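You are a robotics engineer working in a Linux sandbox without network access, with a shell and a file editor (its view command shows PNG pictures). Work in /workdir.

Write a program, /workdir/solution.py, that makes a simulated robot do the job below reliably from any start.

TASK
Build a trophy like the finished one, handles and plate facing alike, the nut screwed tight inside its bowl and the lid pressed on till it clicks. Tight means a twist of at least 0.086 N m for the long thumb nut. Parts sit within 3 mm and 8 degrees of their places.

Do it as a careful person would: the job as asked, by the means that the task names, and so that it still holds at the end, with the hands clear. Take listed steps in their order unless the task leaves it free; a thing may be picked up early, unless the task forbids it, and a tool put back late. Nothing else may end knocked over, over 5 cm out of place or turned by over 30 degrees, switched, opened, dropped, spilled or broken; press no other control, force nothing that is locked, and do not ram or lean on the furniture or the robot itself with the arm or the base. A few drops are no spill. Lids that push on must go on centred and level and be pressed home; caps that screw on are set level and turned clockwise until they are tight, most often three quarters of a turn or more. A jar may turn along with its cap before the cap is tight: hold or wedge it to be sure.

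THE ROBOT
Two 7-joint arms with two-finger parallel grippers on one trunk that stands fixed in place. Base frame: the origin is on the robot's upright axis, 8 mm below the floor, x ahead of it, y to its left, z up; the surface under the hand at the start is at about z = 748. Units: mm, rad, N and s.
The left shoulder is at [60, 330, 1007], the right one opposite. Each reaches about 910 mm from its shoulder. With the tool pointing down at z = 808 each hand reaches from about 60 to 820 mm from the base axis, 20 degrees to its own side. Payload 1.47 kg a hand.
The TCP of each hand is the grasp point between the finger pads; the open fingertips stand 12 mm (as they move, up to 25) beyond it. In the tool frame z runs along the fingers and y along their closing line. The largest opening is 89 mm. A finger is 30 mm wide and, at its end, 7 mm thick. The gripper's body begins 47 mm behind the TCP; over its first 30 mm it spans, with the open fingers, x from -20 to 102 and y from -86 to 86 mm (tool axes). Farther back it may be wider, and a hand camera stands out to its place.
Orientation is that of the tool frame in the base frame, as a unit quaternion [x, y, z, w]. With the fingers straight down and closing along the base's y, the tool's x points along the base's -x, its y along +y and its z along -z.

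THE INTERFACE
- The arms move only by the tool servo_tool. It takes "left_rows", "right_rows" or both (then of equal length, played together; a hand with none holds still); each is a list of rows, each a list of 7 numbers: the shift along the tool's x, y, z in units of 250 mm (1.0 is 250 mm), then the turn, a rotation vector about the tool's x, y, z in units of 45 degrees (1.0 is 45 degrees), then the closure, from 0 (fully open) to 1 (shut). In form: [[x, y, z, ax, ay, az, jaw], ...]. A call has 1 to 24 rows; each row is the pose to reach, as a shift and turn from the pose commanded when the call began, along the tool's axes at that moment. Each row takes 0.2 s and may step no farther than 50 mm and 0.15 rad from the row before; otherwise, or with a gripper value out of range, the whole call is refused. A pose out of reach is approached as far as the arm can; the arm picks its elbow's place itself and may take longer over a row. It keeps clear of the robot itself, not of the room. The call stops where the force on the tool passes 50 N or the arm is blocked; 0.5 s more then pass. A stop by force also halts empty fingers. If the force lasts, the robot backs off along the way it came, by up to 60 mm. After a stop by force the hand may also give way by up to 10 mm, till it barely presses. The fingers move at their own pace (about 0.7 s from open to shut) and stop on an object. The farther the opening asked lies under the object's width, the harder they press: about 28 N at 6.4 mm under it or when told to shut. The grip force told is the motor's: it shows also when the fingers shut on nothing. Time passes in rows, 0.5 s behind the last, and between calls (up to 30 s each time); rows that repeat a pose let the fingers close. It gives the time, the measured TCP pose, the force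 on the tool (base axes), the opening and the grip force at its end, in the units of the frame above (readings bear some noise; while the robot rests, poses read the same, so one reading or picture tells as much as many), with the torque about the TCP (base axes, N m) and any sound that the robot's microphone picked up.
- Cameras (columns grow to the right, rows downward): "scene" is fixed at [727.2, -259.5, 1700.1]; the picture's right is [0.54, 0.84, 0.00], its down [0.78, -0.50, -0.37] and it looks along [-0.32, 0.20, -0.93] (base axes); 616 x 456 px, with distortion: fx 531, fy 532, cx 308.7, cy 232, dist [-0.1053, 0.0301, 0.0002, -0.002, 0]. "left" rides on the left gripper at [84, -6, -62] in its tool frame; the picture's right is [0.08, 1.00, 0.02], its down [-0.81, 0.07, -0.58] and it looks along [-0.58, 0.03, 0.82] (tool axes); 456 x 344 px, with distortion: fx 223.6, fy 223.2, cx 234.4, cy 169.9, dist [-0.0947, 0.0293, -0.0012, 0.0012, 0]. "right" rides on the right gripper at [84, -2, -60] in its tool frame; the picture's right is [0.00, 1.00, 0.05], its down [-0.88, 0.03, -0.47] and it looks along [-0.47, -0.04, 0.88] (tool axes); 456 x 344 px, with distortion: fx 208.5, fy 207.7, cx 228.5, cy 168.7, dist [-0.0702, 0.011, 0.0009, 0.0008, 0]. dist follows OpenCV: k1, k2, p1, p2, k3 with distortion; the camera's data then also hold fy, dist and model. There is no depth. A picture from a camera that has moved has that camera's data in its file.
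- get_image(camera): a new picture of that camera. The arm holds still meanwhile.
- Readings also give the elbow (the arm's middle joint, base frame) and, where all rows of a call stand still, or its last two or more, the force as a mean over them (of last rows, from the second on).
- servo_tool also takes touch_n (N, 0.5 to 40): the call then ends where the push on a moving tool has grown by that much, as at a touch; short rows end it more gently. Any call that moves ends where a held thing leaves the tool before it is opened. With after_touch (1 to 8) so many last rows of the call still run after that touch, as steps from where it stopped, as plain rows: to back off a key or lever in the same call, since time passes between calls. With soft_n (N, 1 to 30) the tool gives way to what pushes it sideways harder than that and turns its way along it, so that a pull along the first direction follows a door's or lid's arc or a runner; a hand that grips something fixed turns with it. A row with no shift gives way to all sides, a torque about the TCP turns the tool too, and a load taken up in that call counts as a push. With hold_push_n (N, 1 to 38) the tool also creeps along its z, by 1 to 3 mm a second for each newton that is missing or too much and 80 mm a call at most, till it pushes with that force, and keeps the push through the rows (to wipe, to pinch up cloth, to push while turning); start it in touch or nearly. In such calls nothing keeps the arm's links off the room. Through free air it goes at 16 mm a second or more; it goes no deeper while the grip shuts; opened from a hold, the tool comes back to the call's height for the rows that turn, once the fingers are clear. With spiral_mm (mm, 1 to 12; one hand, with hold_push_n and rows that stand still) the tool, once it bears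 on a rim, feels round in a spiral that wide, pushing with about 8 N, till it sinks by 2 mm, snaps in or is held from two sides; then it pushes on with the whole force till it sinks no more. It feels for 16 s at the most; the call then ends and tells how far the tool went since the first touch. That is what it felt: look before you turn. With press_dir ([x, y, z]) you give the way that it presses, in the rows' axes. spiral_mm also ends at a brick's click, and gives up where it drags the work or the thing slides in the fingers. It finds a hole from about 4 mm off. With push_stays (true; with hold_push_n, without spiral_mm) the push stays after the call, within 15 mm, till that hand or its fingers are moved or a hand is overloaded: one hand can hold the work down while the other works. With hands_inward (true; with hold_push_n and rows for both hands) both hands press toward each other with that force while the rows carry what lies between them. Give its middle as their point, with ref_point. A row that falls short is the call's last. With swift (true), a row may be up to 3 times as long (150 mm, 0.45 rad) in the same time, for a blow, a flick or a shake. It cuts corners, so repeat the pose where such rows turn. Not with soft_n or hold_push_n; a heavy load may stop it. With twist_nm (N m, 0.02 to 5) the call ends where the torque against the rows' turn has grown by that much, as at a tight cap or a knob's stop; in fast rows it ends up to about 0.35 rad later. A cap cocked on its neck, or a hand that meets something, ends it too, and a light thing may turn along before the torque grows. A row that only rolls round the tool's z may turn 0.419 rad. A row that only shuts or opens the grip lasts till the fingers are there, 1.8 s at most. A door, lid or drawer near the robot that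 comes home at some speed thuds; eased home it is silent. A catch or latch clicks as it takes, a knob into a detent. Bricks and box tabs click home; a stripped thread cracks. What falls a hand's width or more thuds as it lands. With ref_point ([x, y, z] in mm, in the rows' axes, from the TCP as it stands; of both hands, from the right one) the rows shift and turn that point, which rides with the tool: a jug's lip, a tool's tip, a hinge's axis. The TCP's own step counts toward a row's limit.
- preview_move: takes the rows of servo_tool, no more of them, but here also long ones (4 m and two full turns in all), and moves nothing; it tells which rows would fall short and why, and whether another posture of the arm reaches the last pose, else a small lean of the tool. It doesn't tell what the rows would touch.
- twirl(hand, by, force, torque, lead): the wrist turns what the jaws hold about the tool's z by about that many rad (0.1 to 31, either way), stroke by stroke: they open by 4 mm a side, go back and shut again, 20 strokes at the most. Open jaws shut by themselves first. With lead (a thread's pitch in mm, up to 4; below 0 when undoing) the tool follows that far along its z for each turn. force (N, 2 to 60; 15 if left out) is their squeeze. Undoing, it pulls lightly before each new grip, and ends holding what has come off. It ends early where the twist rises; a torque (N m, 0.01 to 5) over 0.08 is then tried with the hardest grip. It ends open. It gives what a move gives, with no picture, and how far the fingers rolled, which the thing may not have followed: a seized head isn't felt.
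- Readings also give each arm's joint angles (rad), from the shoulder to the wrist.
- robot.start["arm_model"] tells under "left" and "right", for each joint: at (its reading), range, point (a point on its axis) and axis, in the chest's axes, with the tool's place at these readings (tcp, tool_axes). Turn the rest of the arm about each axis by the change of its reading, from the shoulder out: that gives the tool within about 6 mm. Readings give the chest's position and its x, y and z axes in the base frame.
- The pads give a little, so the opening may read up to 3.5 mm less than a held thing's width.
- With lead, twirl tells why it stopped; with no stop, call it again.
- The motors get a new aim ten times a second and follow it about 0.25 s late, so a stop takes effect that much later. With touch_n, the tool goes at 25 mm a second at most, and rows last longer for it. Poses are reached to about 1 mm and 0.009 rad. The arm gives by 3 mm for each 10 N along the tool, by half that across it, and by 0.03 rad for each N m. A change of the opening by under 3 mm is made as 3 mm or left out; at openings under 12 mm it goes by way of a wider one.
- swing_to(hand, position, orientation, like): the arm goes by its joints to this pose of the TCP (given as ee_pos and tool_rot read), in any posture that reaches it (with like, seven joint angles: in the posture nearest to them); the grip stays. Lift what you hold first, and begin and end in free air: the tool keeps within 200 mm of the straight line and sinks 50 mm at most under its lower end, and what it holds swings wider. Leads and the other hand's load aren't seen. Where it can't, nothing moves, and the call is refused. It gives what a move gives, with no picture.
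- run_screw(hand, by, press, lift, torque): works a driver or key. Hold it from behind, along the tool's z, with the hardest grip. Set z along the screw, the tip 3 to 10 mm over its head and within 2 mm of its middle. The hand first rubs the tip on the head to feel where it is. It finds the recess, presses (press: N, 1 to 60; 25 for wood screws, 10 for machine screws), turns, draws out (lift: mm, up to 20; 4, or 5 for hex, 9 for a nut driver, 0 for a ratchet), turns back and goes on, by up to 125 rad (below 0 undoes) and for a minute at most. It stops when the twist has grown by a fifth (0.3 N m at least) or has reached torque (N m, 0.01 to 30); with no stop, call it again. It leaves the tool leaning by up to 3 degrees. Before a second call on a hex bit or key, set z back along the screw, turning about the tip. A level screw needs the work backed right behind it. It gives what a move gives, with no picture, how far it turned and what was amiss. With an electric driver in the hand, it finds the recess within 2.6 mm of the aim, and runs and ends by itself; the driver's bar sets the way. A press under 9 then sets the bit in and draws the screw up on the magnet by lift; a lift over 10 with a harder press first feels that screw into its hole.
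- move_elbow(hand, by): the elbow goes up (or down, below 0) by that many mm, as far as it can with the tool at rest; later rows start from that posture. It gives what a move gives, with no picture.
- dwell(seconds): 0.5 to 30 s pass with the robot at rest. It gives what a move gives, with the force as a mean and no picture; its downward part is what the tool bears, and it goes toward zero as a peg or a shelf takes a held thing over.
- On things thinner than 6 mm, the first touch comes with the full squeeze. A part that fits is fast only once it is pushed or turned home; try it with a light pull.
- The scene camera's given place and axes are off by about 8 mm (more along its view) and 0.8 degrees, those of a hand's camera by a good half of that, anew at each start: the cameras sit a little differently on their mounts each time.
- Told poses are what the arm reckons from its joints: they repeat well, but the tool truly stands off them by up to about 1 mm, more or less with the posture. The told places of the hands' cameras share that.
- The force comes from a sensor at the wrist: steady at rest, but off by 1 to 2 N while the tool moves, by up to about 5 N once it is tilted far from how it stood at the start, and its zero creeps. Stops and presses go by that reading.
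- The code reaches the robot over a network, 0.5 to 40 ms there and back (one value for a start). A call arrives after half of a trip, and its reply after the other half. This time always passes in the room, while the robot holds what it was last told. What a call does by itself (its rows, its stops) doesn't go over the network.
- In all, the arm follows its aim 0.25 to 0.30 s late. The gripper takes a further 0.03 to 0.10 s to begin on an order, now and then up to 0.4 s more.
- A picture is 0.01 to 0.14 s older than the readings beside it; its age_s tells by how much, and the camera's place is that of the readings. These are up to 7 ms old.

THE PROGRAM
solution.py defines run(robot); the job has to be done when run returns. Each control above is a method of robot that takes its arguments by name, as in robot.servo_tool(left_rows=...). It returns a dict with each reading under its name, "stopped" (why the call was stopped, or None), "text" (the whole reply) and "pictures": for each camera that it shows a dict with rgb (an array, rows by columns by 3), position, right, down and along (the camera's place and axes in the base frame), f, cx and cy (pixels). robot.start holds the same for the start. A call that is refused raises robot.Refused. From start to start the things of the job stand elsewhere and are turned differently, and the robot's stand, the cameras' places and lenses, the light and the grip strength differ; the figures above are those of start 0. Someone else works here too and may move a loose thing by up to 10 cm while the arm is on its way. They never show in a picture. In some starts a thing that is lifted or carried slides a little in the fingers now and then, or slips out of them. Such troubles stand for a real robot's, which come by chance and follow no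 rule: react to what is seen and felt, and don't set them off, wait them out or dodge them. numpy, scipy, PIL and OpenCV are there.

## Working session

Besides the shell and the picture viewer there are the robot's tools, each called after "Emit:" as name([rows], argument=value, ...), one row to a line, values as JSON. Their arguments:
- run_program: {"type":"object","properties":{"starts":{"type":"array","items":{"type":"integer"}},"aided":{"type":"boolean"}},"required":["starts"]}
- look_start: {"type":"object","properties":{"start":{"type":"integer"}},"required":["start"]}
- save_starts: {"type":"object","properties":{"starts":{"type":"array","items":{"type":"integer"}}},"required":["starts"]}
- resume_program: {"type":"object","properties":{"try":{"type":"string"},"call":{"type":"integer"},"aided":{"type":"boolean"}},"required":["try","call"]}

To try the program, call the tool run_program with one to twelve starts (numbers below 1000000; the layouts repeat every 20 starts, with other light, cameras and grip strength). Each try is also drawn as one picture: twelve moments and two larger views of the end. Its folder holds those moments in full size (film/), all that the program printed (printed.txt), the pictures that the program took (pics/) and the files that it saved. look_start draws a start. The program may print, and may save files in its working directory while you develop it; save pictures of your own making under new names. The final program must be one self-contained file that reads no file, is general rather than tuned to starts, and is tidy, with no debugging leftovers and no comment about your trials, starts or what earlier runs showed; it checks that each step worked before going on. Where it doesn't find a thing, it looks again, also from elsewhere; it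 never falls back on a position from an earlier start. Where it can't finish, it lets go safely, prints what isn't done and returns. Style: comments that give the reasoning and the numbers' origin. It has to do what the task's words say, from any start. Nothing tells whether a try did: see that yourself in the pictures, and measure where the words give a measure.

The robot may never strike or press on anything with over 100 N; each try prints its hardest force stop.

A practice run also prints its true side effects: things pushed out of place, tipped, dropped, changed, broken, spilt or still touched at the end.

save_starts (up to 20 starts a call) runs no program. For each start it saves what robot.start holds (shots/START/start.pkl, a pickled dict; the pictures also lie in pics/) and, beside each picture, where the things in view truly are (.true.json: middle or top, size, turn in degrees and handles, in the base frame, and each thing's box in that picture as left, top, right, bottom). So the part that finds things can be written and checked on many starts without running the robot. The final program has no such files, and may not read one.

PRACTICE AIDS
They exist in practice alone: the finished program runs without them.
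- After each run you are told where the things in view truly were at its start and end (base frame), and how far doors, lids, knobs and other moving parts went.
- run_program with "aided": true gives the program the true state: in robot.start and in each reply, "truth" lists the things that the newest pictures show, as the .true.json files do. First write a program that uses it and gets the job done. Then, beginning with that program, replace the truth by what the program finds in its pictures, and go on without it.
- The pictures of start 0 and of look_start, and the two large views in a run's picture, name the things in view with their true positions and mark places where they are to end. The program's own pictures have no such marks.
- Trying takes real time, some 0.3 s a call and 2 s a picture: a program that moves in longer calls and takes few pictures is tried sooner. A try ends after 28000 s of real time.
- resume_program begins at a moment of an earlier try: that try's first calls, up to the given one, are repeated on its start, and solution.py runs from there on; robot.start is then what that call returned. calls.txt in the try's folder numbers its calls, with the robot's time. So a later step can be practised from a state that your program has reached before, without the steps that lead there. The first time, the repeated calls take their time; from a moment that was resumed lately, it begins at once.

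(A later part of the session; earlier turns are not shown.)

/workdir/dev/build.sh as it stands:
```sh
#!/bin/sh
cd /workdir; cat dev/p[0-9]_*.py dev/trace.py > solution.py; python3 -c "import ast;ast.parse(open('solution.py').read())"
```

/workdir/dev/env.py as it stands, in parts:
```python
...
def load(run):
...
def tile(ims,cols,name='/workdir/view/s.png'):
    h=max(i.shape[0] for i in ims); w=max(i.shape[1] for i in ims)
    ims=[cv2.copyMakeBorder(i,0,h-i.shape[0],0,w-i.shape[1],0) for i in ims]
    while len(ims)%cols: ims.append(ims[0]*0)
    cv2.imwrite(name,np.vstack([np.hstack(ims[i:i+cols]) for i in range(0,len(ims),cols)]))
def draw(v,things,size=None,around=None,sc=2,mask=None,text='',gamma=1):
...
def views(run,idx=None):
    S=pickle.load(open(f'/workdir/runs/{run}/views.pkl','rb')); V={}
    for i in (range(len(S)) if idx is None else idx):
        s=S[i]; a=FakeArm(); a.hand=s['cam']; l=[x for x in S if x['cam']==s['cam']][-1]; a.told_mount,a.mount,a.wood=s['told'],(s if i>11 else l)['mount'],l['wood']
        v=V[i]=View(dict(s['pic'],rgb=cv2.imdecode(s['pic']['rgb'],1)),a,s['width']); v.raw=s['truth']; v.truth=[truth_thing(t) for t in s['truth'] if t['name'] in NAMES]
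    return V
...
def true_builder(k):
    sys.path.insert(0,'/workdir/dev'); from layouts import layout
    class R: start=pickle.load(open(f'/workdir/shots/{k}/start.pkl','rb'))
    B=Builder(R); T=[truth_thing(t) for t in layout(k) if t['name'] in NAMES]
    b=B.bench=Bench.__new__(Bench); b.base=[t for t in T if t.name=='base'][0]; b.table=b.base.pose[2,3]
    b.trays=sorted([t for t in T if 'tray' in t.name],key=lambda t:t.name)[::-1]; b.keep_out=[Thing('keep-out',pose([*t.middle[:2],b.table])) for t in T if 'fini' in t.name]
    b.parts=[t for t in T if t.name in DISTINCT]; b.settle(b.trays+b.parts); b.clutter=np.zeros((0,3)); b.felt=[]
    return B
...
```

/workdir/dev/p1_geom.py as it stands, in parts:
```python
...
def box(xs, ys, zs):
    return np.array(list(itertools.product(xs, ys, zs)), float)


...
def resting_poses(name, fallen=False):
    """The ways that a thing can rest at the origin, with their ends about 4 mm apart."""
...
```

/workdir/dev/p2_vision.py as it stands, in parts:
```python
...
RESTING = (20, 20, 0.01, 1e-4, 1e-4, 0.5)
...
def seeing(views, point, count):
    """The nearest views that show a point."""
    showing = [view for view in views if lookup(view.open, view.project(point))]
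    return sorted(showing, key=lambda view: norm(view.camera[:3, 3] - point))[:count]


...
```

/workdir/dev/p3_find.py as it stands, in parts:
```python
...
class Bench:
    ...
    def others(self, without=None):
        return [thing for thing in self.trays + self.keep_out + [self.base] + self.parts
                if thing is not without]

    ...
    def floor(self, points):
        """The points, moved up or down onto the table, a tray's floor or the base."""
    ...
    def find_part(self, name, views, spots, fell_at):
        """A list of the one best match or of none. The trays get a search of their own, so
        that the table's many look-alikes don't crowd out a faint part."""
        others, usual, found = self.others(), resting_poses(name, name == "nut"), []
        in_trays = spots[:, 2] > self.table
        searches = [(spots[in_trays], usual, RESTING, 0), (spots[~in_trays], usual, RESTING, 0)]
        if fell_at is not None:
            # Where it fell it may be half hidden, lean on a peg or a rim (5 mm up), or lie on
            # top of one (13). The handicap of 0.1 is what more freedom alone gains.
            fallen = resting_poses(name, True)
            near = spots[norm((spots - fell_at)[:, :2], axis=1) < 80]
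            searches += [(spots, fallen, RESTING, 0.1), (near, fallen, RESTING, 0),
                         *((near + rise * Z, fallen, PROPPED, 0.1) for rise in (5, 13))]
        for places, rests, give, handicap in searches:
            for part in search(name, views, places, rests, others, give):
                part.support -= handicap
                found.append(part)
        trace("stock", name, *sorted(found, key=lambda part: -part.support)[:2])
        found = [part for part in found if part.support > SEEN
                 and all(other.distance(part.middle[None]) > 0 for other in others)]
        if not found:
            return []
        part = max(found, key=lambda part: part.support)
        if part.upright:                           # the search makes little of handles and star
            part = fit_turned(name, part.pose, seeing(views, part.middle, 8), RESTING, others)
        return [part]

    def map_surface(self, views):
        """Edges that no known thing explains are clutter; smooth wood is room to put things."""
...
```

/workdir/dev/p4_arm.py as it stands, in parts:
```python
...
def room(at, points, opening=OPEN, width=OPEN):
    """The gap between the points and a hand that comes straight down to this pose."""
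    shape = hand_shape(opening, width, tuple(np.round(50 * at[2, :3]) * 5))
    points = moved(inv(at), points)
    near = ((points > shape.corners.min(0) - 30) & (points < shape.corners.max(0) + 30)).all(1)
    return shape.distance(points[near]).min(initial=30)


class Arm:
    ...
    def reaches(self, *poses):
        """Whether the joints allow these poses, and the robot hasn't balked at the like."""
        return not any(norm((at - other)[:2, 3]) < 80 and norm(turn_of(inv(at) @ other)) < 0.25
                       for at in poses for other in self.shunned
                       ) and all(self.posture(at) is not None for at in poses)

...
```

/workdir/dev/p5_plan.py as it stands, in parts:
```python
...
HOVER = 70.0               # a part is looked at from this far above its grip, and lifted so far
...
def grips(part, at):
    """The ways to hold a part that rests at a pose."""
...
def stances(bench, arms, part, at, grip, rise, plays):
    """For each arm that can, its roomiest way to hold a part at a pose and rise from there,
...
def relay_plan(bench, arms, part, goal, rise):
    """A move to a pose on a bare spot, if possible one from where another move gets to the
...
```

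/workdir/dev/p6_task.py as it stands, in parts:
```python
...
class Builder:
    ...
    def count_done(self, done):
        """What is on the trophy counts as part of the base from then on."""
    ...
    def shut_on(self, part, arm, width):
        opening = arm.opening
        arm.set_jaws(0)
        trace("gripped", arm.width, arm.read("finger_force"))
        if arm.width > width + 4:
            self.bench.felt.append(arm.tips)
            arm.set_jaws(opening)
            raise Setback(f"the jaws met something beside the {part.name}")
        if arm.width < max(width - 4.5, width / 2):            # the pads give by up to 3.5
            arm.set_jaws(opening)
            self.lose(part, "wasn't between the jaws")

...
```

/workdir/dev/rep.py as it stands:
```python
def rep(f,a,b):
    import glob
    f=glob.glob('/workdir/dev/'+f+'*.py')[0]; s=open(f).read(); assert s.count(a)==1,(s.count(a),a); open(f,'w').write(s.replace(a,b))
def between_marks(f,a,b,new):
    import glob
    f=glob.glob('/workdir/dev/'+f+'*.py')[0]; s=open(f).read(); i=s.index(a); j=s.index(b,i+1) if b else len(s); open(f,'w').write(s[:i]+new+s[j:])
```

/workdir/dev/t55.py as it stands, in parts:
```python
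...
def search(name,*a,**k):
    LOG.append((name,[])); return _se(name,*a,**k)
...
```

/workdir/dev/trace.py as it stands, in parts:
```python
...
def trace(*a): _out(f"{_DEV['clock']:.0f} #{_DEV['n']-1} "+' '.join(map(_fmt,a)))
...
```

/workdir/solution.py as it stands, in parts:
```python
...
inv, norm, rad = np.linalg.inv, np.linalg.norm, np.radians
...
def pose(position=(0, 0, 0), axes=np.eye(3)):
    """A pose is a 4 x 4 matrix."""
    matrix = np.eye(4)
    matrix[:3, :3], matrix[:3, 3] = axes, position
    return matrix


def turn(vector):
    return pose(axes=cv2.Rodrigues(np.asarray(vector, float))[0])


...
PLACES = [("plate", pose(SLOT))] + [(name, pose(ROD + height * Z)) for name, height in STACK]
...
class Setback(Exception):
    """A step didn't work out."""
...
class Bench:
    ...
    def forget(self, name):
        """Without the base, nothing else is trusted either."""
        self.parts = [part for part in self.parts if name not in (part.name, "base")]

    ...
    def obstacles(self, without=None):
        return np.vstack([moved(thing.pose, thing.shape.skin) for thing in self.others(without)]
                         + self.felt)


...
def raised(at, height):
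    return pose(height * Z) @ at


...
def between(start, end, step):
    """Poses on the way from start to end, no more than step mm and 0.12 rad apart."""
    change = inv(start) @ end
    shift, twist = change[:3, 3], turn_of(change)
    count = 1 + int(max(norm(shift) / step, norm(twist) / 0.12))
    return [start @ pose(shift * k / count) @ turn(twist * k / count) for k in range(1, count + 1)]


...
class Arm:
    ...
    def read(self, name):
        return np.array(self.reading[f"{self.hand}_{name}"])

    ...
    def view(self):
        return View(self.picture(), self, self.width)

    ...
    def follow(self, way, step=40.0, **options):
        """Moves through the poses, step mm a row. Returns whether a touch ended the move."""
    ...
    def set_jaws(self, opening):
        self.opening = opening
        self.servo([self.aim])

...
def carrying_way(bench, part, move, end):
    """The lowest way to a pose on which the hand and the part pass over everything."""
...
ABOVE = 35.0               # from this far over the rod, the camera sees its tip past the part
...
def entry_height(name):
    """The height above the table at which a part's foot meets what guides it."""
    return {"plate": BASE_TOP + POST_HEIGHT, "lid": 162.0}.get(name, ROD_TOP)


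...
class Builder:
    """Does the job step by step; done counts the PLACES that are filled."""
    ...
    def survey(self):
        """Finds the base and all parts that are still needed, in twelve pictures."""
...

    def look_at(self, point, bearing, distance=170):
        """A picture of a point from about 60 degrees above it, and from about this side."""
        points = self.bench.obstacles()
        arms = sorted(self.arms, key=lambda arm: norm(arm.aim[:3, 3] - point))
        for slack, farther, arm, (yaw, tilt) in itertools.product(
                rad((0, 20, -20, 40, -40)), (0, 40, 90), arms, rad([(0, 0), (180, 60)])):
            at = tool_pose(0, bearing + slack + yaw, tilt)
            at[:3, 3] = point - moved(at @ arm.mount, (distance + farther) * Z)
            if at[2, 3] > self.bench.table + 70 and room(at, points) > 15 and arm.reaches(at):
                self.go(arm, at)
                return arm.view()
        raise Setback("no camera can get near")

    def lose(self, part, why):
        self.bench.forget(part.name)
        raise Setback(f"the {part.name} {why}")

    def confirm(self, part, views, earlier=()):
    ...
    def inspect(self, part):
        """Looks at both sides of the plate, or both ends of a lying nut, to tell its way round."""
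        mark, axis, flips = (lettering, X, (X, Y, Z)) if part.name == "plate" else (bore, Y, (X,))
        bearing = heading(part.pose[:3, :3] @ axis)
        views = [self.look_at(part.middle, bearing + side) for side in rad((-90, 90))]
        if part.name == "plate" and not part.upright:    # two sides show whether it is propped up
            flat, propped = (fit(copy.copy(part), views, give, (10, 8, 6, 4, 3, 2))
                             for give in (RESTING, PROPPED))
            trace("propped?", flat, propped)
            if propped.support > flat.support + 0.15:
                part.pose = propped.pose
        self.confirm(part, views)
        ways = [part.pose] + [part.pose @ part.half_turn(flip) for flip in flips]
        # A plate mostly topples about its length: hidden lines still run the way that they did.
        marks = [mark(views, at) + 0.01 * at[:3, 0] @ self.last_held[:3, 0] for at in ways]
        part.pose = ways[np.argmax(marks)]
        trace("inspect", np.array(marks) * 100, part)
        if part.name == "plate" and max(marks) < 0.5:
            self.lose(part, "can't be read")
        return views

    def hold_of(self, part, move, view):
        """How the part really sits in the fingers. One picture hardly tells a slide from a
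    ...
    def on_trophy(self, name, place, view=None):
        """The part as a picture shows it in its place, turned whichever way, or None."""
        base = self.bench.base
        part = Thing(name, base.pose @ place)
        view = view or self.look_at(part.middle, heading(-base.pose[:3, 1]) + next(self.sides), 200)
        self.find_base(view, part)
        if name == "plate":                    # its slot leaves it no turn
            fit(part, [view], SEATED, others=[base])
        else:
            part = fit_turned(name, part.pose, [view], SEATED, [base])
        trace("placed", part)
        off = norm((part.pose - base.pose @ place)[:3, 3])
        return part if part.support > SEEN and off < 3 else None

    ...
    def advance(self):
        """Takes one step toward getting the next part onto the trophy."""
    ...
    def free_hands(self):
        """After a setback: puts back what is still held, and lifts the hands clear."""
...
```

```bash
cd /workdir && export OMP_NUM_THREADS=1 OPENBLAS_NUM_THREADS=1; cat > /tmp/e.py <<'EOF'
exec(open('/workdir/dev/rep.py').read())
rep('p6','''    def look_at(self, point, bearing, distance=170):
        """A picture of a point from about 60 degrees above it, and from about this side."""
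        points = self.bench.obstacles()
''','''    def look_at(self, part, bearing, distance=170):
        """A picture of a part from about 60 degrees above it, and from about this side."""
        point, points = part.middle, self.bench.obstacles()
''')
rep('p6','''        raise Setback("no camera can get near")
''','''        self.bench.forget(part.name)
        raise Setback(f"no camera can get near the {part.name}")
''')
rep('p6','self.look_at(part.middle, bearing + side)','self.look_at(part, bearing + side)')
rep('p6','self.look_at(part.middle, heading','self.look_at(part, heading')
EOF
python3 /tmp/e.py; cat dev/trace.py | tail -22; cat > dev/f_lying.py <<'EOF'

# ---- harness: one part is dropped askew again and again, and only carried over its place
_D=dict(n=0)
def _thread(self,part,move,place):
    rng=_D['rng']; arm=move.arm; entry=entry_height(part.name)-place[2,3]; start=arm.aim
    way=carrying_way(self.bench,part,move,raised(self.bench.base.pose@place@move.twin@move.hold,entry+ABOVE))
    poses=[at for ends in zip([arm.aim]+way,way) for at in between(*ends,30)]
    arm.follow(poses,30); self.hold_of(part,move,arm.view()); _D['n']+=1; trace('CARRIED',_D['n'],arm.width); print('carried')
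    if _D['n']>3: raise Setback('enough')
    k=int(rng.uniform(0,1)*len(poses)*0.5); arm.follow(poses[:k:-1],30)
    if arm.aim[2,2]<-.7:
        with contextlib.suppress(Setback): arm.follow([raised(arm.aim,15)@turn(rng.choice([-1,1])*rad(rng.uniform(20,35))*X)],30)
    arm.set_jaws(move.width+25); trace('DROP',part.name,k,len(poses),(arm.aim@inv(move.hold))[2,3]-self.bench.table)
    arm.set_jaws(0); raise Setback('dropped')
Builder.thread=_thread
def _run(robot):
    B=Builder(robot); B.survey(); rng=_D['rng']=np.random.default_rng(int(B.bench.table*1000))
    PLACES.insert(0,PLACES.pop(rng.choice(_WHICH))); print(PLACES[0][0]); bad=0
    for _ in range(12):
        try: B.advance()
        except Setback as e:
            trace('SETBACK',e); bad=0 if 'dropped' in str(e) else bad+1
            if bad: print(e)
            with contextlib.suppress(Setback): B.free_hands()
        if _D['n']>3 or bad>2: break
_WHICH=[8,8,8,5]
EOF
sh dev/build.sh; cat dev/f_lying.py >> solution.py
```

```text
        T=[t for t in _DEV['truth'] if NAMES.get(t['name'])==x.name]
        if T:
            t=min(T,key=lambda t:norm(m-t['centre'])); s+=f" E{m-t['centre']} t{t['tilt']}"+(f" dy{wrapped(yaw-t['yaw'],360 if x.name=='plate' else np.degrees(PERIOD[x.name])):.0f}" if x.name in PERIOD else '')
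        return s+'>'
    if isinstance(x,(float,np.floating)): return f'{x:.2f}'
    return str(x)
def trace(*a): _out(f"{_DEV['clock']:.0f} #{_DEV['n']-1} "+' '.join(map(_fmt,a)))
def trace_call(arm,T,options):
    L=arm.reading; _DEV['clock']=L['clock']; M=arm.tool
    extra=[l[:110] for l in L['text'].split('\n') if not l.startswith(('left_','right_','chest','clock','left joints','right joints'))]
    _out(f"    . {L['clock']} {arm.hand[0]} {M[:3,3]} e{(M-T)[:3,3]} r{norm(turn_of(M@inv(T)))*1000:.0f} F{arm.read('ft_force')} w{arm.width} q{arm.read('joint angles')} {[k for k in options if k!='press_dir'] or ''} {extra or ''}")
def _picture(self):
    o=self.robot.get_image(camera=self.hand); _DEV['truth']=o.get('truth') or []; _DEV['n']+=1; p=o['pictures'][self.hand]
    _DEV['shots'].append(dict(pic=dict(p,rgb=cv2.imencode('.png',p['rgb'])[1]),cam=self.hand,truth=_DEV['truth'],told=self.told_mount,mount=self.mount,wood=self.wood,width=self.width))
    return p
Arm.picture=_picture
if 'run' in globals():
    _run=run
    def run(robot):
        _DEV['log']=open('trace.txt','w'); t0=_time.time()
        try: _run(robot)
        finally: _pickle.dump(_DEV['shots'],open('views.pkl','wb')); print(f"clock {_DEV['clock']:.0f} real {_time.time()-t0:.0f} pics {_DEV['n']}")
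```

Emit:
run_program(starts=[313,320,322,325,327,331,334,337], aided=true)

```text
start 313: the program ran to its end; ended at 975 s after 418 calls; force stops 0; side effects: none; picture: runs/042_start313/film.png
truly, at the start (base frame, mm): marble trophy base middle [609.0, -8.0, 811.0], turned 75.0 degrees; trophy plate middle [497.0, -158.0, 757.0], turned 77.0 degrees; trophy plinth middle [514.0, -286.0, 748.0], turned -29.0 degrees; trophy collar middle [595.0, -245.0, 745.0], turned -144.0 degrees; trophy column middle [586.0, -184.0, 762.0], turned 142.0 degrees; trophy collar middle [508.0, 141.0, 745.0], turned -164.0 degrees; trophy stem middle [549.0, 224.0, 753.0], turned 166.0 degrees; trophy bowl middle [442.0, 180.0, 759.0], turned 167.0 degrees; long thumb nut middle [610.0, -334.0, 745.0], turned 29.0 degrees; star lid middle [482.0, 260.0, 771.0], turned 91.0 degrees; blue trophy parts tray middle [509.0, 216.0, 744.0], turned 76.0 degrees; red trophy parts tray middle [544.0, -218.0, 746.0], turned 99.0 degrees; finished trophy middle [557.0, 394.0, 845.0], turned -104.0 degrees; paint brush middle [710.0, -273.0, 742.0], turned 102.0 degrees
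truly, at the end (base frame, mm): marble trophy base middle [609.0, -8.0, 811.0], turned 75.0 degrees; trophy plate middle [497.0, -158.0, 757.0], turned 77.0 degrees; trophy plinth middle [514.0, -286.0, 748.0], turned -29.0 degrees; trophy collar middle [595.0, -245.0, 745.0], turned -144.0 degrees; trophy column middle [586.0, -184.0, 762.0], turned 142.0 degrees; trophy collar middle [508.0, 141.0, 745.0], turned -164.0 degrees; trophy stem middle [549.0, 224.0, 753.0], turned 166.0 degrees; trophy bowl middle [442.0, 180.0, 759.0], turned 167.0 degrees; long thumb nut middle [610.0, -334.0, 745.0], turned 29.0 degrees; star lid middle [609.0, 275.0, 756.0], turned -99.0 degrees; award card middle [800.0, 39.0, 739.0], turned -83.0 degrees; award card middle [800.0, 39.0, 738.0], turned -85.0 degrees; award card middle [800.0, 39.0, 737.0], turned -87.0 degrees; red trophy parts tray middle [544.0, -218.0, 746.0], turned 99.0 degrees; blue trophy parts tray middle [509.0, 216.0, 744.0], turned 76.0 degrees; paint brush middle [732.0, -224.0, 742.0], turned 96.0 degrees
lid
carried
clock 975 real 6209 pics 169

start 320: the program ran to its end; ended at 374 s after 158 calls; force stops 0; side effects: none; picture: runs/042_start320/film.png
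truly, at the start (base frame, mm): marble trophy base middle [603.0, -88.0, 816.0], turned -99.0 degrees; trophy plate middle [500.0, -176.0, 761.0], turned -170.0 degrees; trophy plinth middle [450.0, -261.0, 752.0], turned -85.0 degrees; trophy collar middle [521.0, -303.0, 749.0], turned -66.0 degrees; trophy column middle [569.0, -240.0, 766.0], turned -73.0 degrees; trophy collar middle [583.0, 75.0, 749.0], turned -75.0 degrees; trophy stem middle [591.0, 134.0, 757.0], turned -155.0 degrees; trophy bowl middle [510.0, 115.0, 763.0], turned -132.0 degrees; long thumb nut middle [552.0, 209.0, 753.0], turned -40.0 degrees; star lid middle [466.0, -424.0, 772.0], turned 21.0 degrees; red trophy parts tray middle [499.0, -251.0, 750.0], turned 56.0 degrees; blue trophy parts tray middle [543.0, 158.0, 748.0], turned 81.0 degrees; paint brush middle [637.0, -316.0, 747.0], turned 74.0 degrees; paint brush middle [684.0, -310.0, 747.0], turned 77.0 degrees; wooden door plaque middle [763.0, -309.0, 747.0], turned 80.0 degrees; blunt pencil middle [574.0, -561.0, 745.0], turned 88.0 degrees
truly, at the end (base frame, mm): marble trophy base middle [603.0, -88.0, 816.0], turned -99.0 degrees; trophy plate middle [500.0, -176.0, 761.0], turned -170.0 degrees; trophy plinth middle [450.0, -261.0, 752.0], turned -85.0 degrees; trophy collar middle [521.0, -303.0, 749.0], turned -66.0 degrees; trophy column middle [569.0, -240.0, 766.0], turned -73.0 degrees; trophy collar middle [583.0, 75.0, 749.0], turned -75.0 degrees; trophy stem middle [591.0, 134.0, 757.0], turned -155.0 degrees; trophy bowl middle [510.0, 115.0, 763.0], turned -132.0 degrees; long thumb nut middle [552.0, 209.0, 753.0], turned -40.0 degrees; star lid middle [372.0, -322.0, 758.0], turned -144.0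 degrees; paint brush middle [637.0, -316.0, 747.0], turned 74.0 degrees; paint brush middle [684.0, -310.0, 747.0], turned 77.0 degrees; ink pad middle [729.0, -442.0, 749.0], turned 72.0 degrees; red trophy parts tray middle [499.0, -251.0, 750.0], turned 56.0 degrees; blunt pencil middle [574.0, -561.0, 745.0], turned 88.0 degrees; wooden door plaque middle [763.0, -309.0, 747.0], turned 80.0 degrees
lid
carried
the lid can't be gripped where it is
the lid can't be gripped where it is
the lid can't be gripped where it is
clock 374 real 3329 pics 65

start 322: the program ran to its end; ended at 1005 s after 408 calls; force stops 0; side effects: trophy lid on the floor; picture: runs/042_start322/film.png
truly, at the start (base frame, mm): marble trophy base middle [471.0, 63.0, 822.0], turned -14.0 degrees; trophy plate middle [550.0, -146.0, 767.0], turned 159.0 degrees; trophy plinth middle [520.0, -60.0, 758.0], turned 112.0 degrees; trophy collar middle [433.0, -104.0, 755.0], turned 148.0 degrees; trophy column middle [478.0, -148.0, 772.0], turned -103.0 degrees; trophy collar middle [328.0, 308.0, 755.0], turned -75.0 degrees; trophy stem middle [343.0, 235.0, 763.0], turned -14.0 degrees; trophy bowl middle [414.0, 288.0, 769.0], turned 147.0 degrees; long thumb nut middle [379.0, 194.0, 759.0], turned 56.0 degrees; star lid middle [539.0, -295.0, 778.0], turned 101.0 degrees; finished trophy middle [443.0, 509.0, 856.0], turned -93.0 degrees; red trophy parts tray middle [499.0, -127.0, 756.0], turned -74.0 degrees; blue trophy parts tray middle [390.0, 258.0, 754.0], turned -81.0 degrees; greeting card middle [651.0, 431.0, 748.0], turned -57.0 degrees; paint brush middle [632.0, -88.0, 753.0], turned 119.0 degrees; greeting card middle [609.0, 524.0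, 748.0], turned -76.0 degrees
truly, at the end (base frame, mm): marble trophy base middle [471.0, 63.0, 822.0], turned -14.0 degrees; trophy plate middle [550.0, -146.0, 767.0], turned 159.0 degrees; trophy plinth middle [520.0, -60.0, 758.0], turned 112.0 degrees; trophy collar middle [433.0, -104.0, 755.0], turned 148.0 degrees; trophy column middle [478.0, -148.0, 772.0], turned -103.0 degrees; trophy collar middle [328.0, 308.0, 755.0], turned -75.0 degrees; trophy stem middle [343.0, 235.0, 763.0], turned -14.0 degrees; trophy bowl middle [414.0, 288.0, 769.0], turned 147.0 degrees; long thumb nut middle [379.0, 194.0, 759.0], turned 56.0 degrees; finished trophy middle [443.0, 509.0, 856.0], turned -93.0 degrees; red trophy parts tray middle [499.0, -127.0, 756.0], turned -74.0 degrees; paint brush middle [632.0, -88.0, 753.0], turned 119.0 degrees; blue trophy parts tray middle [390.0, 258.0, 754.0], turned -81.0 degrees; award card middle [712.0, 152.0, 749.0], turned -75.0 degrees; award card middle [712.0, 152.0, 749.0], turned -77.0 degrees; award card middle [712.0, 152.0, 748.0], turned -79.0 degrees
truly, parts that move: glue gun stand switch turns from -12 (shut) to 12 (open) degrees: -12 at the start, -12 to -12 on the way, -12 at the end; badge press lever turns from 0 (shut) to 47 (open) degrees: -0 at the start, -0 to -0 on the way, -0 at the end
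lid
carried
carried
clock 1005 real 5756 pics 170

start 325: the program ran to its end; ended at 463 s after 196 calls; force stops 0; side effects: none; picture: runs/042_start325/film.png
truly, at the start (base frame, mm): marble trophy base middle [513.0, 73.0, 822.0], turned 11.0 degrees; trophy plate middle [482.0, -158.0, 768.0], turned -53.0 degrees; trophy plinth middle [463.0, -77.0, 759.0], turned -80.0 degrees; trophy collar middle [380.0, -102.0, 756.0], turned 22.0 degrees; trophy column middle [396.0, -152.0, 773.0], turned 7.0 degrees; trophy collar middle [449.0, 353.0, 756.0], turned -71.0 degrees; trophy stem middle [452.0, 261.0, 764.0], turned -172.0 degrees; trophy bowl middle [503.0, 315.0, 770.0], turned 118.0 degrees; long thumb nut middle [436.0, -279.0, 756.0], turned -177.0 degrees; star lid middle [508.0, -304.0, 779.0], turned 159.0 degrees; blue trophy parts tray middle [480.0, 280.0, 755.0], turned -97.0 degrees; red trophy parts tray middle [442.0, -122.0, 757.0], turned -82.0 degrees; paint brush middle [579.0, -219.0, 754.0], turned 99.0 degrees; paint brush middle [630.0, -179.0, 754.0], turned 86.0 degrees; wooden door plaque middle [733.0, -143.0, 754.0], turned 124.0 degrees; blunt pencil middle [548.0, -464.0, 752.0], turned 58.0 degrees
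truly, at the end (base frame, mm): marble trophy base middle [513.0, 73.0, 822.0], turned 11.0 degrees; trophy plate middle [482.0, -158.0, 768.0], turned -53.0 degrees; trophy plinth middle [463.0, -77.0, 759.0], turned -80.0 degrees; trophy collar middle [380.0, -102.0, 756.0], turned 22.0 degrees; trophy column middle [396.0, -152.0, 773.0], turned 7.0 degrees; trophy collar middle [449.0, 353.0, 756.0], turned -71.0 degrees; trophy stem middle [452.0, 261.0, 764.0], turned -172.0 degrees; trophy bowl middle [503.0, 315.0, 770.0], turned 118.0 degrees; long thumb nut middle [436.0, -279.0, 756.0], turned -177.0 degrees; star lid middle [459.0, -383.0, 764.0], turned 152.0 degrees; blunt pencil middle [548.0, -464.0, 752.0], turned 58.0 degrees; blunt pencil middle [609.0, -448.0, 752.0], turned 82.0 degrees; blunt pencil middle [631.0, -451.0, 752.0], turned 85.0 degrees; paint brush middle [579.0, -219.0, 754.0], turned 99.0 degrees; blunt pencil middle [653.0, -454.0, 752.0], turned 88.0 degrees; red trophy parts tray middle [442.0, -122.0, 757.0], turned -82.0 degrees
truly, parts that move: glue gun stand switch turns from -12 (shut) to 12 (open) degrees: -12 at the start, -12 to -12 on the way, -12 at the end; sharpener crank turns from 0 (shut) to 360 (open) degrees: -0 at the start, -0 to -0 on the way, -0 at the end; shavings drawer slides from 0 (shut) to 60 (open) mm: 0 at the start, 0 to 0 on the way, 0 at the end
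lid
carried
carried
the lid wasn't between the jaws
the lid wasn't between the jaws
the lid wasn't between the jaws
clock 463 real 3301 pics 72

start 327: the program ran to its end; ended at 779 s after 328 calls; force stops 0; side effects: none; picture: runs/042_start327/film.png
truly, at the start (base frame, mm): marble trophy base middle [568.0, 40.0, 821.0], turned -172.0 degrees; trophy plate middle [543.0, -117.0, 767.0], turned 172.0 degrees; trophy plinth middle [554.0, -172.0, 758.0], turned 71.0 degrees; trophy collar middle [645.0, -170.0, 755.0], turned 164.0 degrees; trophy column middle [626.0, -114.0, 772.0], turned 177.0 degrees; trophy collar middle [608.0, 207.0, 755.0], turned 176.0 degrees; trophy stem middle [627.0, 270.0, 763.0], turned -150.0 degrees; trophy bowl middle [525.0, 233.0, 769.0], turned 161.0 degrees; long thumb nut middle [556.0, 303.0, 759.0], turned 69.0 degrees; star lid middle [610.0, -301.0, 777.0], turned 24.0 degrees; blue trophy parts tray middle [581.0, 264.0, 754.0], turned 80.0 degrees; red trophy parts tray middle [592.0, -140.0, 756.0], turned 93.0 degrees; finished trophy middle [648.0, 514.0, 856.0], turned -102.0 degrees
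truly, at the end (base frame, mm): marble trophy base middle [568.0, 40.0, 821.0], turned -172.0 degrees; trophy plate middle [543.0, -117.0, 767.0], turned 172.0 degrees; trophy plinth middle [554.0, -172.0, 758.0], turned 71.0 degrees; trophy collar middle [645.0, -170.0, 755.0], turned 164.0 degrees; trophy column middle [626.0, -114.0, 772.0], turned 177.0 degrees; trophy collar middle [608.0, 207.0, 755.0], turned 176.0 degrees; trophy stem middle [627.0, 270.0, 763.0], turned -150.0 degrees; trophy bowl middle [525.0, 233.0, 769.0], turned 161.0 degrees; long thumb nut middle [556.0, 303.0, 759.0], turned 69.0 degrees; star lid middle [730.0, -248.0, 782.0], turned 36.0 degrees; paint brush middle [726.0, -155.0, 752.0], turned 86.0 degrees; paint brush middle [752.0, -123.0, 752.0], turned 86.0 degrees; blunt pencil middle [653.0, -382.0, 750.0], turned 65.0 degrees; ink pad middle [845.0, -285.0, 754.0], turned 96.0 degrees; red trophy parts tray middle [592.0, -140.0, 756.0], turned 93.0 degrees; blunt pencil middle [766.0, -404.0, 750.0], turned 93.0 degrees
truly, parts that move: sharpener crank turns from 0 (shut) to 360 (open) degrees: -0 at the start, -0 to -0 on the way, -0 at the end; shavings drawer slides from 0 (shut) to 60 (open) mm: 0 at the start, 0 to 0 on the way, 0 at the end
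lid
carried
carried
the lid isn't where it was
the hand met something on its way to the lid
the lid can't be gripped where it is
clock 779 real 4824 pics 127

start 331: the program ran to its end; ended at 379 s after 169 calls; force stops 0; side effects: none; picture: runs/042_start331/film.png
truly, at the start (base frame, mm): marble trophy base middle [548.0, -127.0, 816.0], turned -1.0 degrees; trophy plate middle [625.0, -394.0, 762.0], turned -11.0 degrees; trophy plinth middle [624.0, -292.0, 753.0], turned -85.0 degrees; trophy collar middle [562.0, -267.0, 750.0], turned 96.0 degrees; trophy column middle [560.0, -354.0, 767.0], turned 39.0 degrees; trophy collar middle [531.0, 133.0, 750.0], turned -96.0 degrees; trophy stem middle [515.0, 78.0, 758.0], turned 60.0 degrees; trophy bowl middle [616.0, 138.0, 764.0], turned 70.0 degrees; long thumb nut middle [601.0, -500.0, 750.0], turned 112.0 degrees; star lid middle [594.0, 8.0, 776.0], turned -34.0 degrees; red trophy parts tray middle [592.0, -329.0, 751.0], turned -97.0 degrees; blue trophy parts tray middle [572.0, 73.0, 749.0], turned -97.0 degrees; paint brush middle [716.0, -364.0, 747.0], turned 89.0 degrees; blunt pencil middle [667.0, -658.0, 745.0], turned 67.0 degrees; blunt pencil middle [731.0, -641.0, 745.0], turned 83.0 degrees
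truly, at the end (base frame, mm): marble trophy base middle [636.0, -105.0, 816.0], turned -2.0 degrees; trophy plate middle [625.0, -394.0, 762.0], turned -11.0 degrees; trophy plinth middle [624.0, -292.0, 753.0], turned -85.0 degrees; trophy collar middle [562.0, -267.0, 750.0], turned 96.0 degrees; trophy column middle [560.0, -354.0, 767.0], turned 39.0 degrees; trophy collar middle [531.0, 133.0, 750.0], turned -96.0 degrees; trophy stem middle [552.0, 7.0, 759.0], turned -138.0 degrees; trophy bowl middle [616.0, 138.0, 764.0], turned 70.0 degrees; long thumb nut middle [601.0, -500.0, 750.0], turned 112.0 degrees; star lid middle [594.0, 7.0, 776.0], turned -34.0 degrees; red trophy parts tray middle [592.0, -329.0, 751.0], turned -97.0 degrees; paint brush middle [716.0, -364.0, 747.0], turned 89.0 degrees; paint brush middle [770.0, -338.0, 747.0], turned 89.0 degrees; wooden door plaque middle [863.0, -304.0, 748.0], turned 99.0 degrees; blunt pencil middle [667.0, -658.0, 745.0], turned 67.0 degrees; blunt pencil middle [731.0, -641.0, 745.0], turned 83.0 degrees
stem
carried
the stem can't be gripped where it is
the base isn't where it was
the stem can't be gripped where it is
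clock 379 real 2240 pics 67

start 334: the program ran to its end; ended at 400 s after 169 calls; force stops 0; side effects: none; picture: runs/042_start334/film.png
truly, at the start (base frame, mm): marble trophy base middle [501.0, 15.0, 820.0], turned -128.0 degrees; trophy plate middle [442.0, -238.0, 765.0], turned 13.0 degrees; trophy plinth middle [488.0, -148.0, 756.0], turned -154.0 degrees; trophy collar middle [415.0, -74.0, 753.0], turned 51.0 degrees; trophy column middle [376.0, -163.0, 770.0], turned 25.0 degrees; trophy collar middle [406.0, 315.0, 753.0], turned -26.0 degrees; trophy stem middle [429.0, 233.0, 761.0], turned -30.0 degrees; trophy bowl middle [479.0, 270.0, 767.0], turned 134.0 degrees; long thumb nut middle [430.0, 190.0, 769.0], turned -11.0 degrees; star lid middle [509.0, 178.0, 780.0], turned -100.0 degrees; blue trophy parts tray middle [459.0, 239.0, 752.0], turned -83.0 degrees; red trophy parts tray middle [437.0, -162.0, 754.0], turned -117.0 degrees; paint brush middle [587.0, -186.0, 751.0], turned 83.0 degrees; paint brush middle [626.0, -170.0, 751.0], turned 88.0 degrees; finished trophy middle [526.0, 493.0, 854.0], turned -101.0 degrees; greeting card middle [680.0, 303.0, 746.0], turned -134.0 degrees
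truly, at the end (base frame, mm): marble trophy base middle [501.0, 15.0, 820.0], turned -128.0 degrees; trophy plate middle [442.0, -238.0, 765.0], turned 13.0 degrees; trophy plinth middle [488.0, -148.0, 756.0], turned -154.0 degrees; trophy collar middle [415.0, -74.0, 753.0], turned 51.0 degrees; trophy column middle [376.0, -163.0, 770.0], turned 25.0 degrees; trophy collar middle [406.0, 315.0, 753.0], turned -26.0 degrees; trophy stem middle [429.0, 233.0, 761.0], turned -30.0 degrees; trophy bowl middle [479.0, 270.0, 767.0], turned 134.0 degrees; long thumb nut middle [430.0, 190.0, 769.0], turned -11.0 degrees; star lid middle [735.0, 77.0, 764.0], turned 156.0 degrees; blunt pencil middle [592.0, -458.0, 749.0], turned 82.0 degrees; blunt pencil middle [516.0, -416.0, 749.0], turned 124.0 degrees; blunt pencil middle [614.0, -461.0, 749.0], turned 85.0 degrees; blunt pencil middle [636.0, -463.0, 749.0], turned 88.0 degrees; ink pad middle [708.0, -341.0, 753.0], turned 99.0 degrees; good stamp middle [741.0, -475.0, 779.0], turned 113.0 degrees
truly, parts that move: glue gun stand switch turns from -12 (shut) to 12 (open) degrees: -12 at the start, -12 to -12 on the way, -12 at the end; shavings drawer slides from 0 (shut) to 60 (open) mm: 0 at the start, 0 to 0 on the way, 0 at the end; sharpener crank turns from 0 (shut) to 360 (open) degrees: -0 at the start, -0 to -0 on the way, -0 at the end
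lid
carried
carried
the lid can't be gripped where it is
the lid can't be gripped where it is
the lid can't be gripped where it is
clock 400 real 3385 pics 66

start 337: the program ran to its end; ended at 1029 s after 417 calls; force stops 0; side effects: none; picture: runs/042_start337/film.png
truly, at the start (base frame, mm): marble trophy base middle [563.0, -82.0, 807.0], turned -114.0 degrees; trophy plate middle [556.0, 91.0, 752.0], turned -76.0 degrees; trophy plinth middle [558.0, 184.0, 743.0], turned -5.0 degrees; trophy collar middle [472.0, 171.0, 740.0], turned 75.0 degrees; trophy column middle [512.0, 97.0, 757.0], turned -180.0 degrees; trophy collar middle [397.0, -211.0, 740.0], turned -109.0 degrees; trophy stem middle [384.0, -267.0, 748.0], turned 85.0 degrees; trophy bowl middle [457.0, -246.0, 754.0], turned -77.0 degrees; long thumb nut middle [425.0, -348.0, 744.0], turned 148.0 degrees; star lid middle [471.0, -447.0, 763.0], turned -153.0 degrees; red trophy parts tray middle [538.0, 133.0, 741.0], turned -82.0 degrees; blue trophy parts tray middle [441.0, -273.0, 739.0], turned -98.0 degrees; paint brush middle [634.0, -355.0, 738.0], turned 81.0 degrees; finished trophy middle [655.0, 376.0, 841.0], turned -113.0 degrees; paint brush middle [663.0, -327.0, 738.0], turned 84.0 degrees
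truly, at the end (base frame, mm): marble trophy base middle [563.0, -82.0, 807.0], turned -114.0 degrees; trophy plate middle [556.0, 91.0, 752.0], turned -76.0 degrees; trophy plinth middle [558.0, 184.0, 743.0], turned -5.0 degrees; trophy collar middle [472.0, 171.0, 740.0], turned 75.0 degrees; trophy column middle [512.0, 97.0, 757.0], turned -180.0 degrees; trophy collar middle [397.0, -211.0, 740.0], turned -109.0 degrees; trophy stem middle [427.0, -255.0, 762.0], turned 118.0 degrees; trophy bowl middle [442.0, -253.0, 758.0], turned -78.0 degrees; long thumb nut middle [425.0, -347.0, 744.0], turned 60.0 degrees; star lid middle [471.0, -447.0, 763.0], turned -153.0 degrees; red trophy parts tray middle [538.0, 133.0, 741.0], turned -82.0 degrees; award card middle [781.0, -82.0, 734.0], turned -95.0 degrees; award card middle [781.0, -82.0, 734.0], turned -97.0 degrees; award card middle [781.0, -82.0, 733.0], turned -99.0 degrees; blue trophy parts tray middle [441.0, -273.0, 739.0], turned -98.0 degrees; paint brush middle [663.0, -327.0, 738.0], turned 84.0 degrees
stem
carried
clock 1029 real 5117 pics 169
```

```bash
cd /workdir && export OMP_NUM_THREADS=1 OPENBLAS_NUM_THREADS=1; grep -m1 "stock plate" runs/042_start313/trace.txt | cut -c1-100; grep "stock lid" runs/042_start313/trace.txt | sed -n 2,5p | cut -c1-105; for r in 322 325 334; do echo == $r; grep -E "MOVE|RELAY|gripped|in hand|DROP|SETBACK" runs/042_start$r/trace.txt | tail -n +6 | grep -v dropped | cut -c1-135 | head -12; done; cat > dev/t58.py <<'EOF'
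"t58.py name run..: the part in the last views of each run"
exec(open('/workdir/dev/env.py').read())
ims=[]
for a in sys.argv[1:]:
    run,name=a.split(':'); n=len(pickle.load(open(f'/workdir/runs/{run}/views.pkl','rb'))); V=list(views(run,range(n-16,n)).values())
    t=[t for v in V for t in v.truth if t.name==name][-1]
    for v in seeing(V,t.middle,2): ims.append(draw(v,[],size=260,around=t.middle+box((-60,60),(-60,60),(0,)),text=run[-3:]))
tile(ims[::2]+ims[1::2],len(ims)//2)
EOF
python3 dev/t58.py 042_start313:lid 042_start320:lid 042_start325:lid 042_start334:lid 042_start331:stem
```

```text
43 #11 stock plate <plate 0.41 [ 496.4 -157.5  758.4] y76 t0 E[-0.6  0.5  1.4] t0 dy-1> <plate 0.36 
148 #26 stock lid <lid 0.33 [609.7 274.7 756.8] y42 t114 E[ 0.7 -0.3  0.8] t111 dy-39> <lid 0.24 [619.4 2
224 #40 stock lid <lid 0.34 [611.  276.  752.8] y-242 t114 E[ 2.   1.  -3.2] t111 dy37> <lid 0.23 [619.9 
303 #54 stock lid <lid 0.33 [609.9 275.1 756.9] y81 t114 E[0.9 0.1 0.9] t111 dy-0> <lid 0.24 [619.2 276.2
381 #68 stock lid <lid 0.36 [610.4 275.7 752.9] y81 t114 E[ 1.4  0.7 -3.1] t111 dy-0> <lid 0.25 [619.6 27
== 322
140 #26 MOVE <lid 0.72 [ 528.5 -323.5  778.2] y82 t0 E[-0.5 -0.5  0.2] t0 dy0> right 20.00 0.00 23
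183 #28 gripped 7.90 20.9
192 #29 in hand <lid 0.69 [474.2  75.9 976. ] y-14 t0 E[ 0.2 -0.1  1. ] t0 dy0> [0.  0.1 0.1]
198 #29 DROP lid 7 24 217.34
== 325
143 #26 MOVE <lid 0.69 [ 496.3 -291.1  777.6] y-200 t0 E[-0.7 -1.1 -1.4] t0 dy-0> right 19.61 0.00 23
184 #28 gripped 8.10 27.9
193 #29 in hand <lid 0.84 [510.3  86.8 976.2] y-169 t0 E[-0.7 -0.2  1.2] t0 dy0> [1.5 0.3 2. ]
199 #29 DROP lid 8 24 217.75
239 #41 MOVE <lid 0.65 [ 457.4 -383.9  763.9] y-239 t114 E[-0.6 -0.9 -1.1] t116 dy-30> right 17.64 -90.00 74
283 #43 gripped 53.30 26.5
284 #43 SETBACK the lid wasn't between the jaws
329 #55 MOVE <lid 0.79 [ 458.7 -383.8  763.9] y-241 t114 E[-0.3 -0.8 -0.1] t114 dy-32> right 17.61 -90.00 74
372 #57 gripped 52.20 26.1
373 #57 SETBACK the lid wasn't between the jaws
416 #69 MOVE <lid 0.74 [ 458.4 -383.9  763.9] y-203 t114 E[-0.6 -0.9 -0.1] t114 dy6> right 17.59 -90.00 74
460 #71 gripped 52.20 26.7
== 334
156 #26 MOVE <lid 0.56 [512.1 102.  774.9] y9 t0 E[ 0.1 -1.  -1.1] t0 dy2> left 18.38 18.00 23
201 #28 gripped 8.00 28.2
210 #29 in hand <lid 0.73 [512.3   7.  971.5] y52 t0 E[ 0.3  0.  -0.5] t0 dy-0> [ 0.3  0.4 -0. ]
218 #29 DROP lid 1 24 140.53
260 #41 SETBACK the lid can't be gripped where it is
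332 #53 SETBACK the lid can't be gripped where it is
400 #65 SETBACK the lid can't be gripped where it is
```

View /workdir/view/s.png

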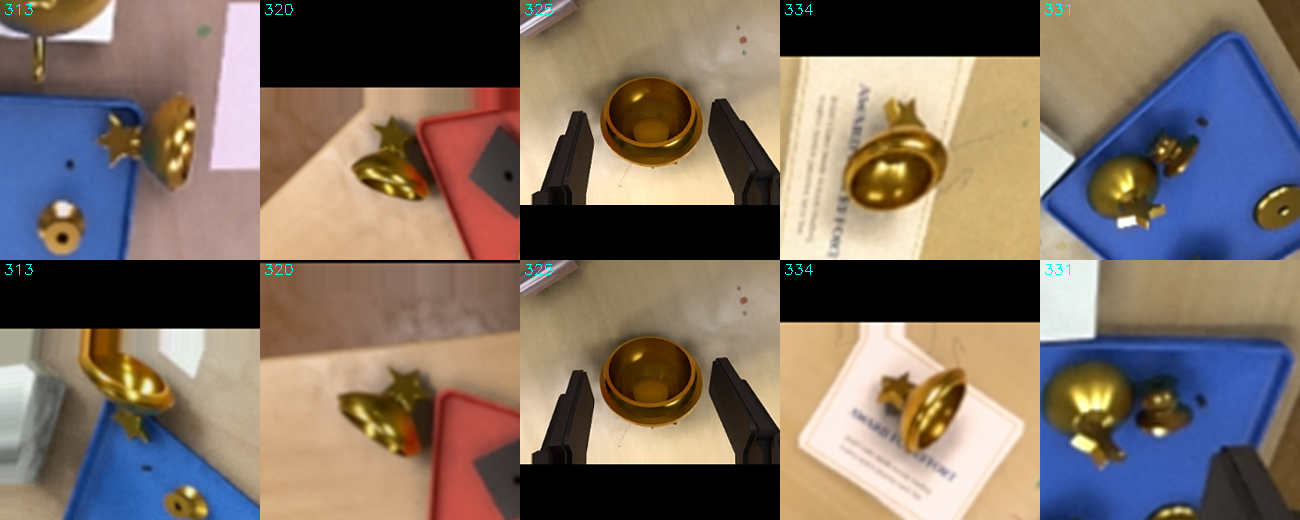

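```bash
cd /workdir && export OMP_NUM_THREADS=1 OPENBLAS_NUM_THREADS=1; cat > /tmp/e.py <<'EOF'
exec(open('/workdir/dev/rep.py').read())
rep('p3','''            # Where it fell it may be half hidden, lean on a peg or a rim (5 mm up), or lie on
            # top of one (13). The handicap of 0.1 is what more freedom alone gains.
''','''            # Where it fell it may be half hidden, lean on a peg or a rim (5 mm up), or lie on
            # top of one (13). That freedom alone gains 0.1, as do plain shapes on printed cards.
''')
rep('p3','''            searches += [(spots, fallen, RESTING, 0.1), (near, fallen, RESTING, 0),
''','''            searches += [(spots, fallen, RESTING, 0.1 * (name in ("plate", "column"))),
                         (near, fallen, RESTING, 0),
''')
rep('p6','''        if arm.width < max(width - 4.5, width / 2):            # the pads give by up to 3.5
''','''        if arm.width < max(0.95 * width - 3.5, width / 2):     # the pads give by up to 3.5
''')
EOF
python3 /tmp/e.py; cat > dev/t59.py <<'EOF'
"t59.py run:name: last survey of a harness run; lists grips"
exec(open('/workdir/dev/env.py').read())
def trace(*a): pass
tl=lambda T:round(np.degrees(np.arctan2(T[2,0],-T[2,2])))
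for a in sys.argv[1:]:
    run,name=a.split(':'); done=[n for n,_ in PLACES].index(name); place=PLACES[done][1]
    B=true_builder(int(run.split('start')[1])%20); b=B.bench
    n=len(pickle.load(open(f'/workdir/runs/{run}/views.pkl','rb'))); V=list(views(run,range(n-12,n)).values())
    T=[t for v in V for t in v.truth]; base=[t for t in T if t.name=='base'][0]; dz=base.pose[2,3]-b.table
    for t in b.others(): t.pose[2,3]+=dz
    b.table+=dz; b.base.pose=base.pose; true=[t for t in T if t.name==name][0]; b.forget(name)
    p=search(name,V,b.floor(true.middle+box(np.arange(-9,10,3),np.arange(-9,10,3),(0,))),resting_poses(name,True),b.others())[0]; b.parts.append(p); b.map_surface(V)
    print(a,p.middle,round(p.support,2),p.pose[:3,2]); B.count_done(done)
    goal,rise=b.base.pose@place,entry_height(name)-place[2,3]+ABOVE; pts=b.obstacles(p)
    print([(g.width,tl(g.hold),round(float(room(p.pose@g.hold,pts,g.width+7,g.width)),1),''.join(x.hand[0] for x in B.arms if x.reaches(p.pose@g.hold,raised(p.pose@g.hold,70))),len(stances(b,B.arms,p,p.pose,g,HOVER,(16,7)))) for g in grips(p,p.pose)])
    r=relay_plan(b,B.arms,p,goal,rise); print(' relay',r and (r[0].width,tl(r[0].hold),r[1][:3,3],r[1][2,2]))
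EOF
python3 dev/t59.py 042_start320:lid 042_start334:lid 042_start331:stem; wc -l /tmp/rank.txt; tail -n +14 /tmp/rank.txt | sed -E 's/ (base|bowl|lid|plin|colu|coll|stem|plat|nut) [0-4]:\.(4[6-9]|[5-9][0-9])\/\.[0-9]+//g' | grep -vE '^[0-9_a-z]+ 9  [0-9]+$' | cut -c1-200
```

```text
042_start320:lid [ 372.12 -323.02  758.2 ] 0.55 [-0.56  0.72 -0.41]
[(33, 90, -3.7, 'l', 0), (33, 75, -3.6, 'l', 0), (33, 60, -3.7, 'l', 0), (33, 40, -3.8, 'l', 0), (33, 114, -3.8, '', 0), (33, -90, -3.7, 'l', 0), (33, -75, -3.6, 'l', 0), (33, -60, -3.7, 'l', 0), (33, -40, -3.8, '', 0), (33, -114, -3.8, 'l', 0), (58, 90, -1.1, 'l', 0), (58, 75, -2.7, 'l', 0), (58, 60, -1.9, 'l', 0), (58, 40, -0.7, 'l', 0), (58, 114, 6.9, '', 0), (58, -90, -1.1, 'l', 0), (58, -75, -2.7, 'l', 0), (58, -60, -1.9, 'l', 0), (58, -40, -0.7, '', 0), (58, -114, 6.9, '', 0)]
 relay None
042_start334:lid [735.02  75.35 762.2 ] 0.6 [ 0.26  0.87 -0.41]
[(33, 90, 30.0, '', 0), (33, 75, 30.0, '', 0), (33, 60, 30.0, '', 0), (33, 40, 30.0, '', 0), (33, 114, 30.0, '', 0), (33, -90, 30.0, '', 0), (33, -75, 30.0, '', 0), (33, -60, 30.0, '', 0), (33, -40, 30.0, '', 0), (33, -114, 30.0, '', 0), (58, 90, 30.0, '', 0), (58, 75, 30.0, '', 0), (58, 60, 30.0, '', 0), (58, 40, 30.0, '', 0), (58, 114, 30.0, '', 0), (58, -90, 30.0, '', 0), (58, -75, 30.0, '', 0), (58, -60, 30.0, '', 0), (58, -40, 30.0, '', 0), (58, -114, 30.0, '', 0)]
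 relay None
042_start331:stem [551.72   7.18 760.29] 0.47 [ 0.16 -0.96 -0.24]
[(24, 90, -5.0, 'lr', 0), (24, 40, -12.8, 'r', 0), (24, 104, -5.0, 'lr', 0), (24, -90, -5.0, 'lr', 0), (24, -40, -8.7, 'r', 0), (24, -104, -5.0, 'lr', 0)]
 relay None
50 /tmp/rank.txt
032_start124 nut 1:.39/.28 nut 1:.39/.28 8  91
032_start138 nut 0:.43/.28 9  358
033_start140 lid 0:.43/.22 9  376
033_start145 nut 7:.33/.28 9 ['nut'] 442
033_start153 nut 2:.35/.32 nut 2:.35/.32 8  235
033_start157 stem 0:.41/.22 9  186
034_start161 nut 4:.44/.25 9  173
034_start164 nut 2:.31/.27 nut 2:.31/.27 8  116
034_start165 nut 4:.43/.28 9  106
035_start162 stem 0:.44/.20 9  82
035_start167 bowl 0:.41/.17 9  84
035_start168 nut 0:.44/.29 9  82
```

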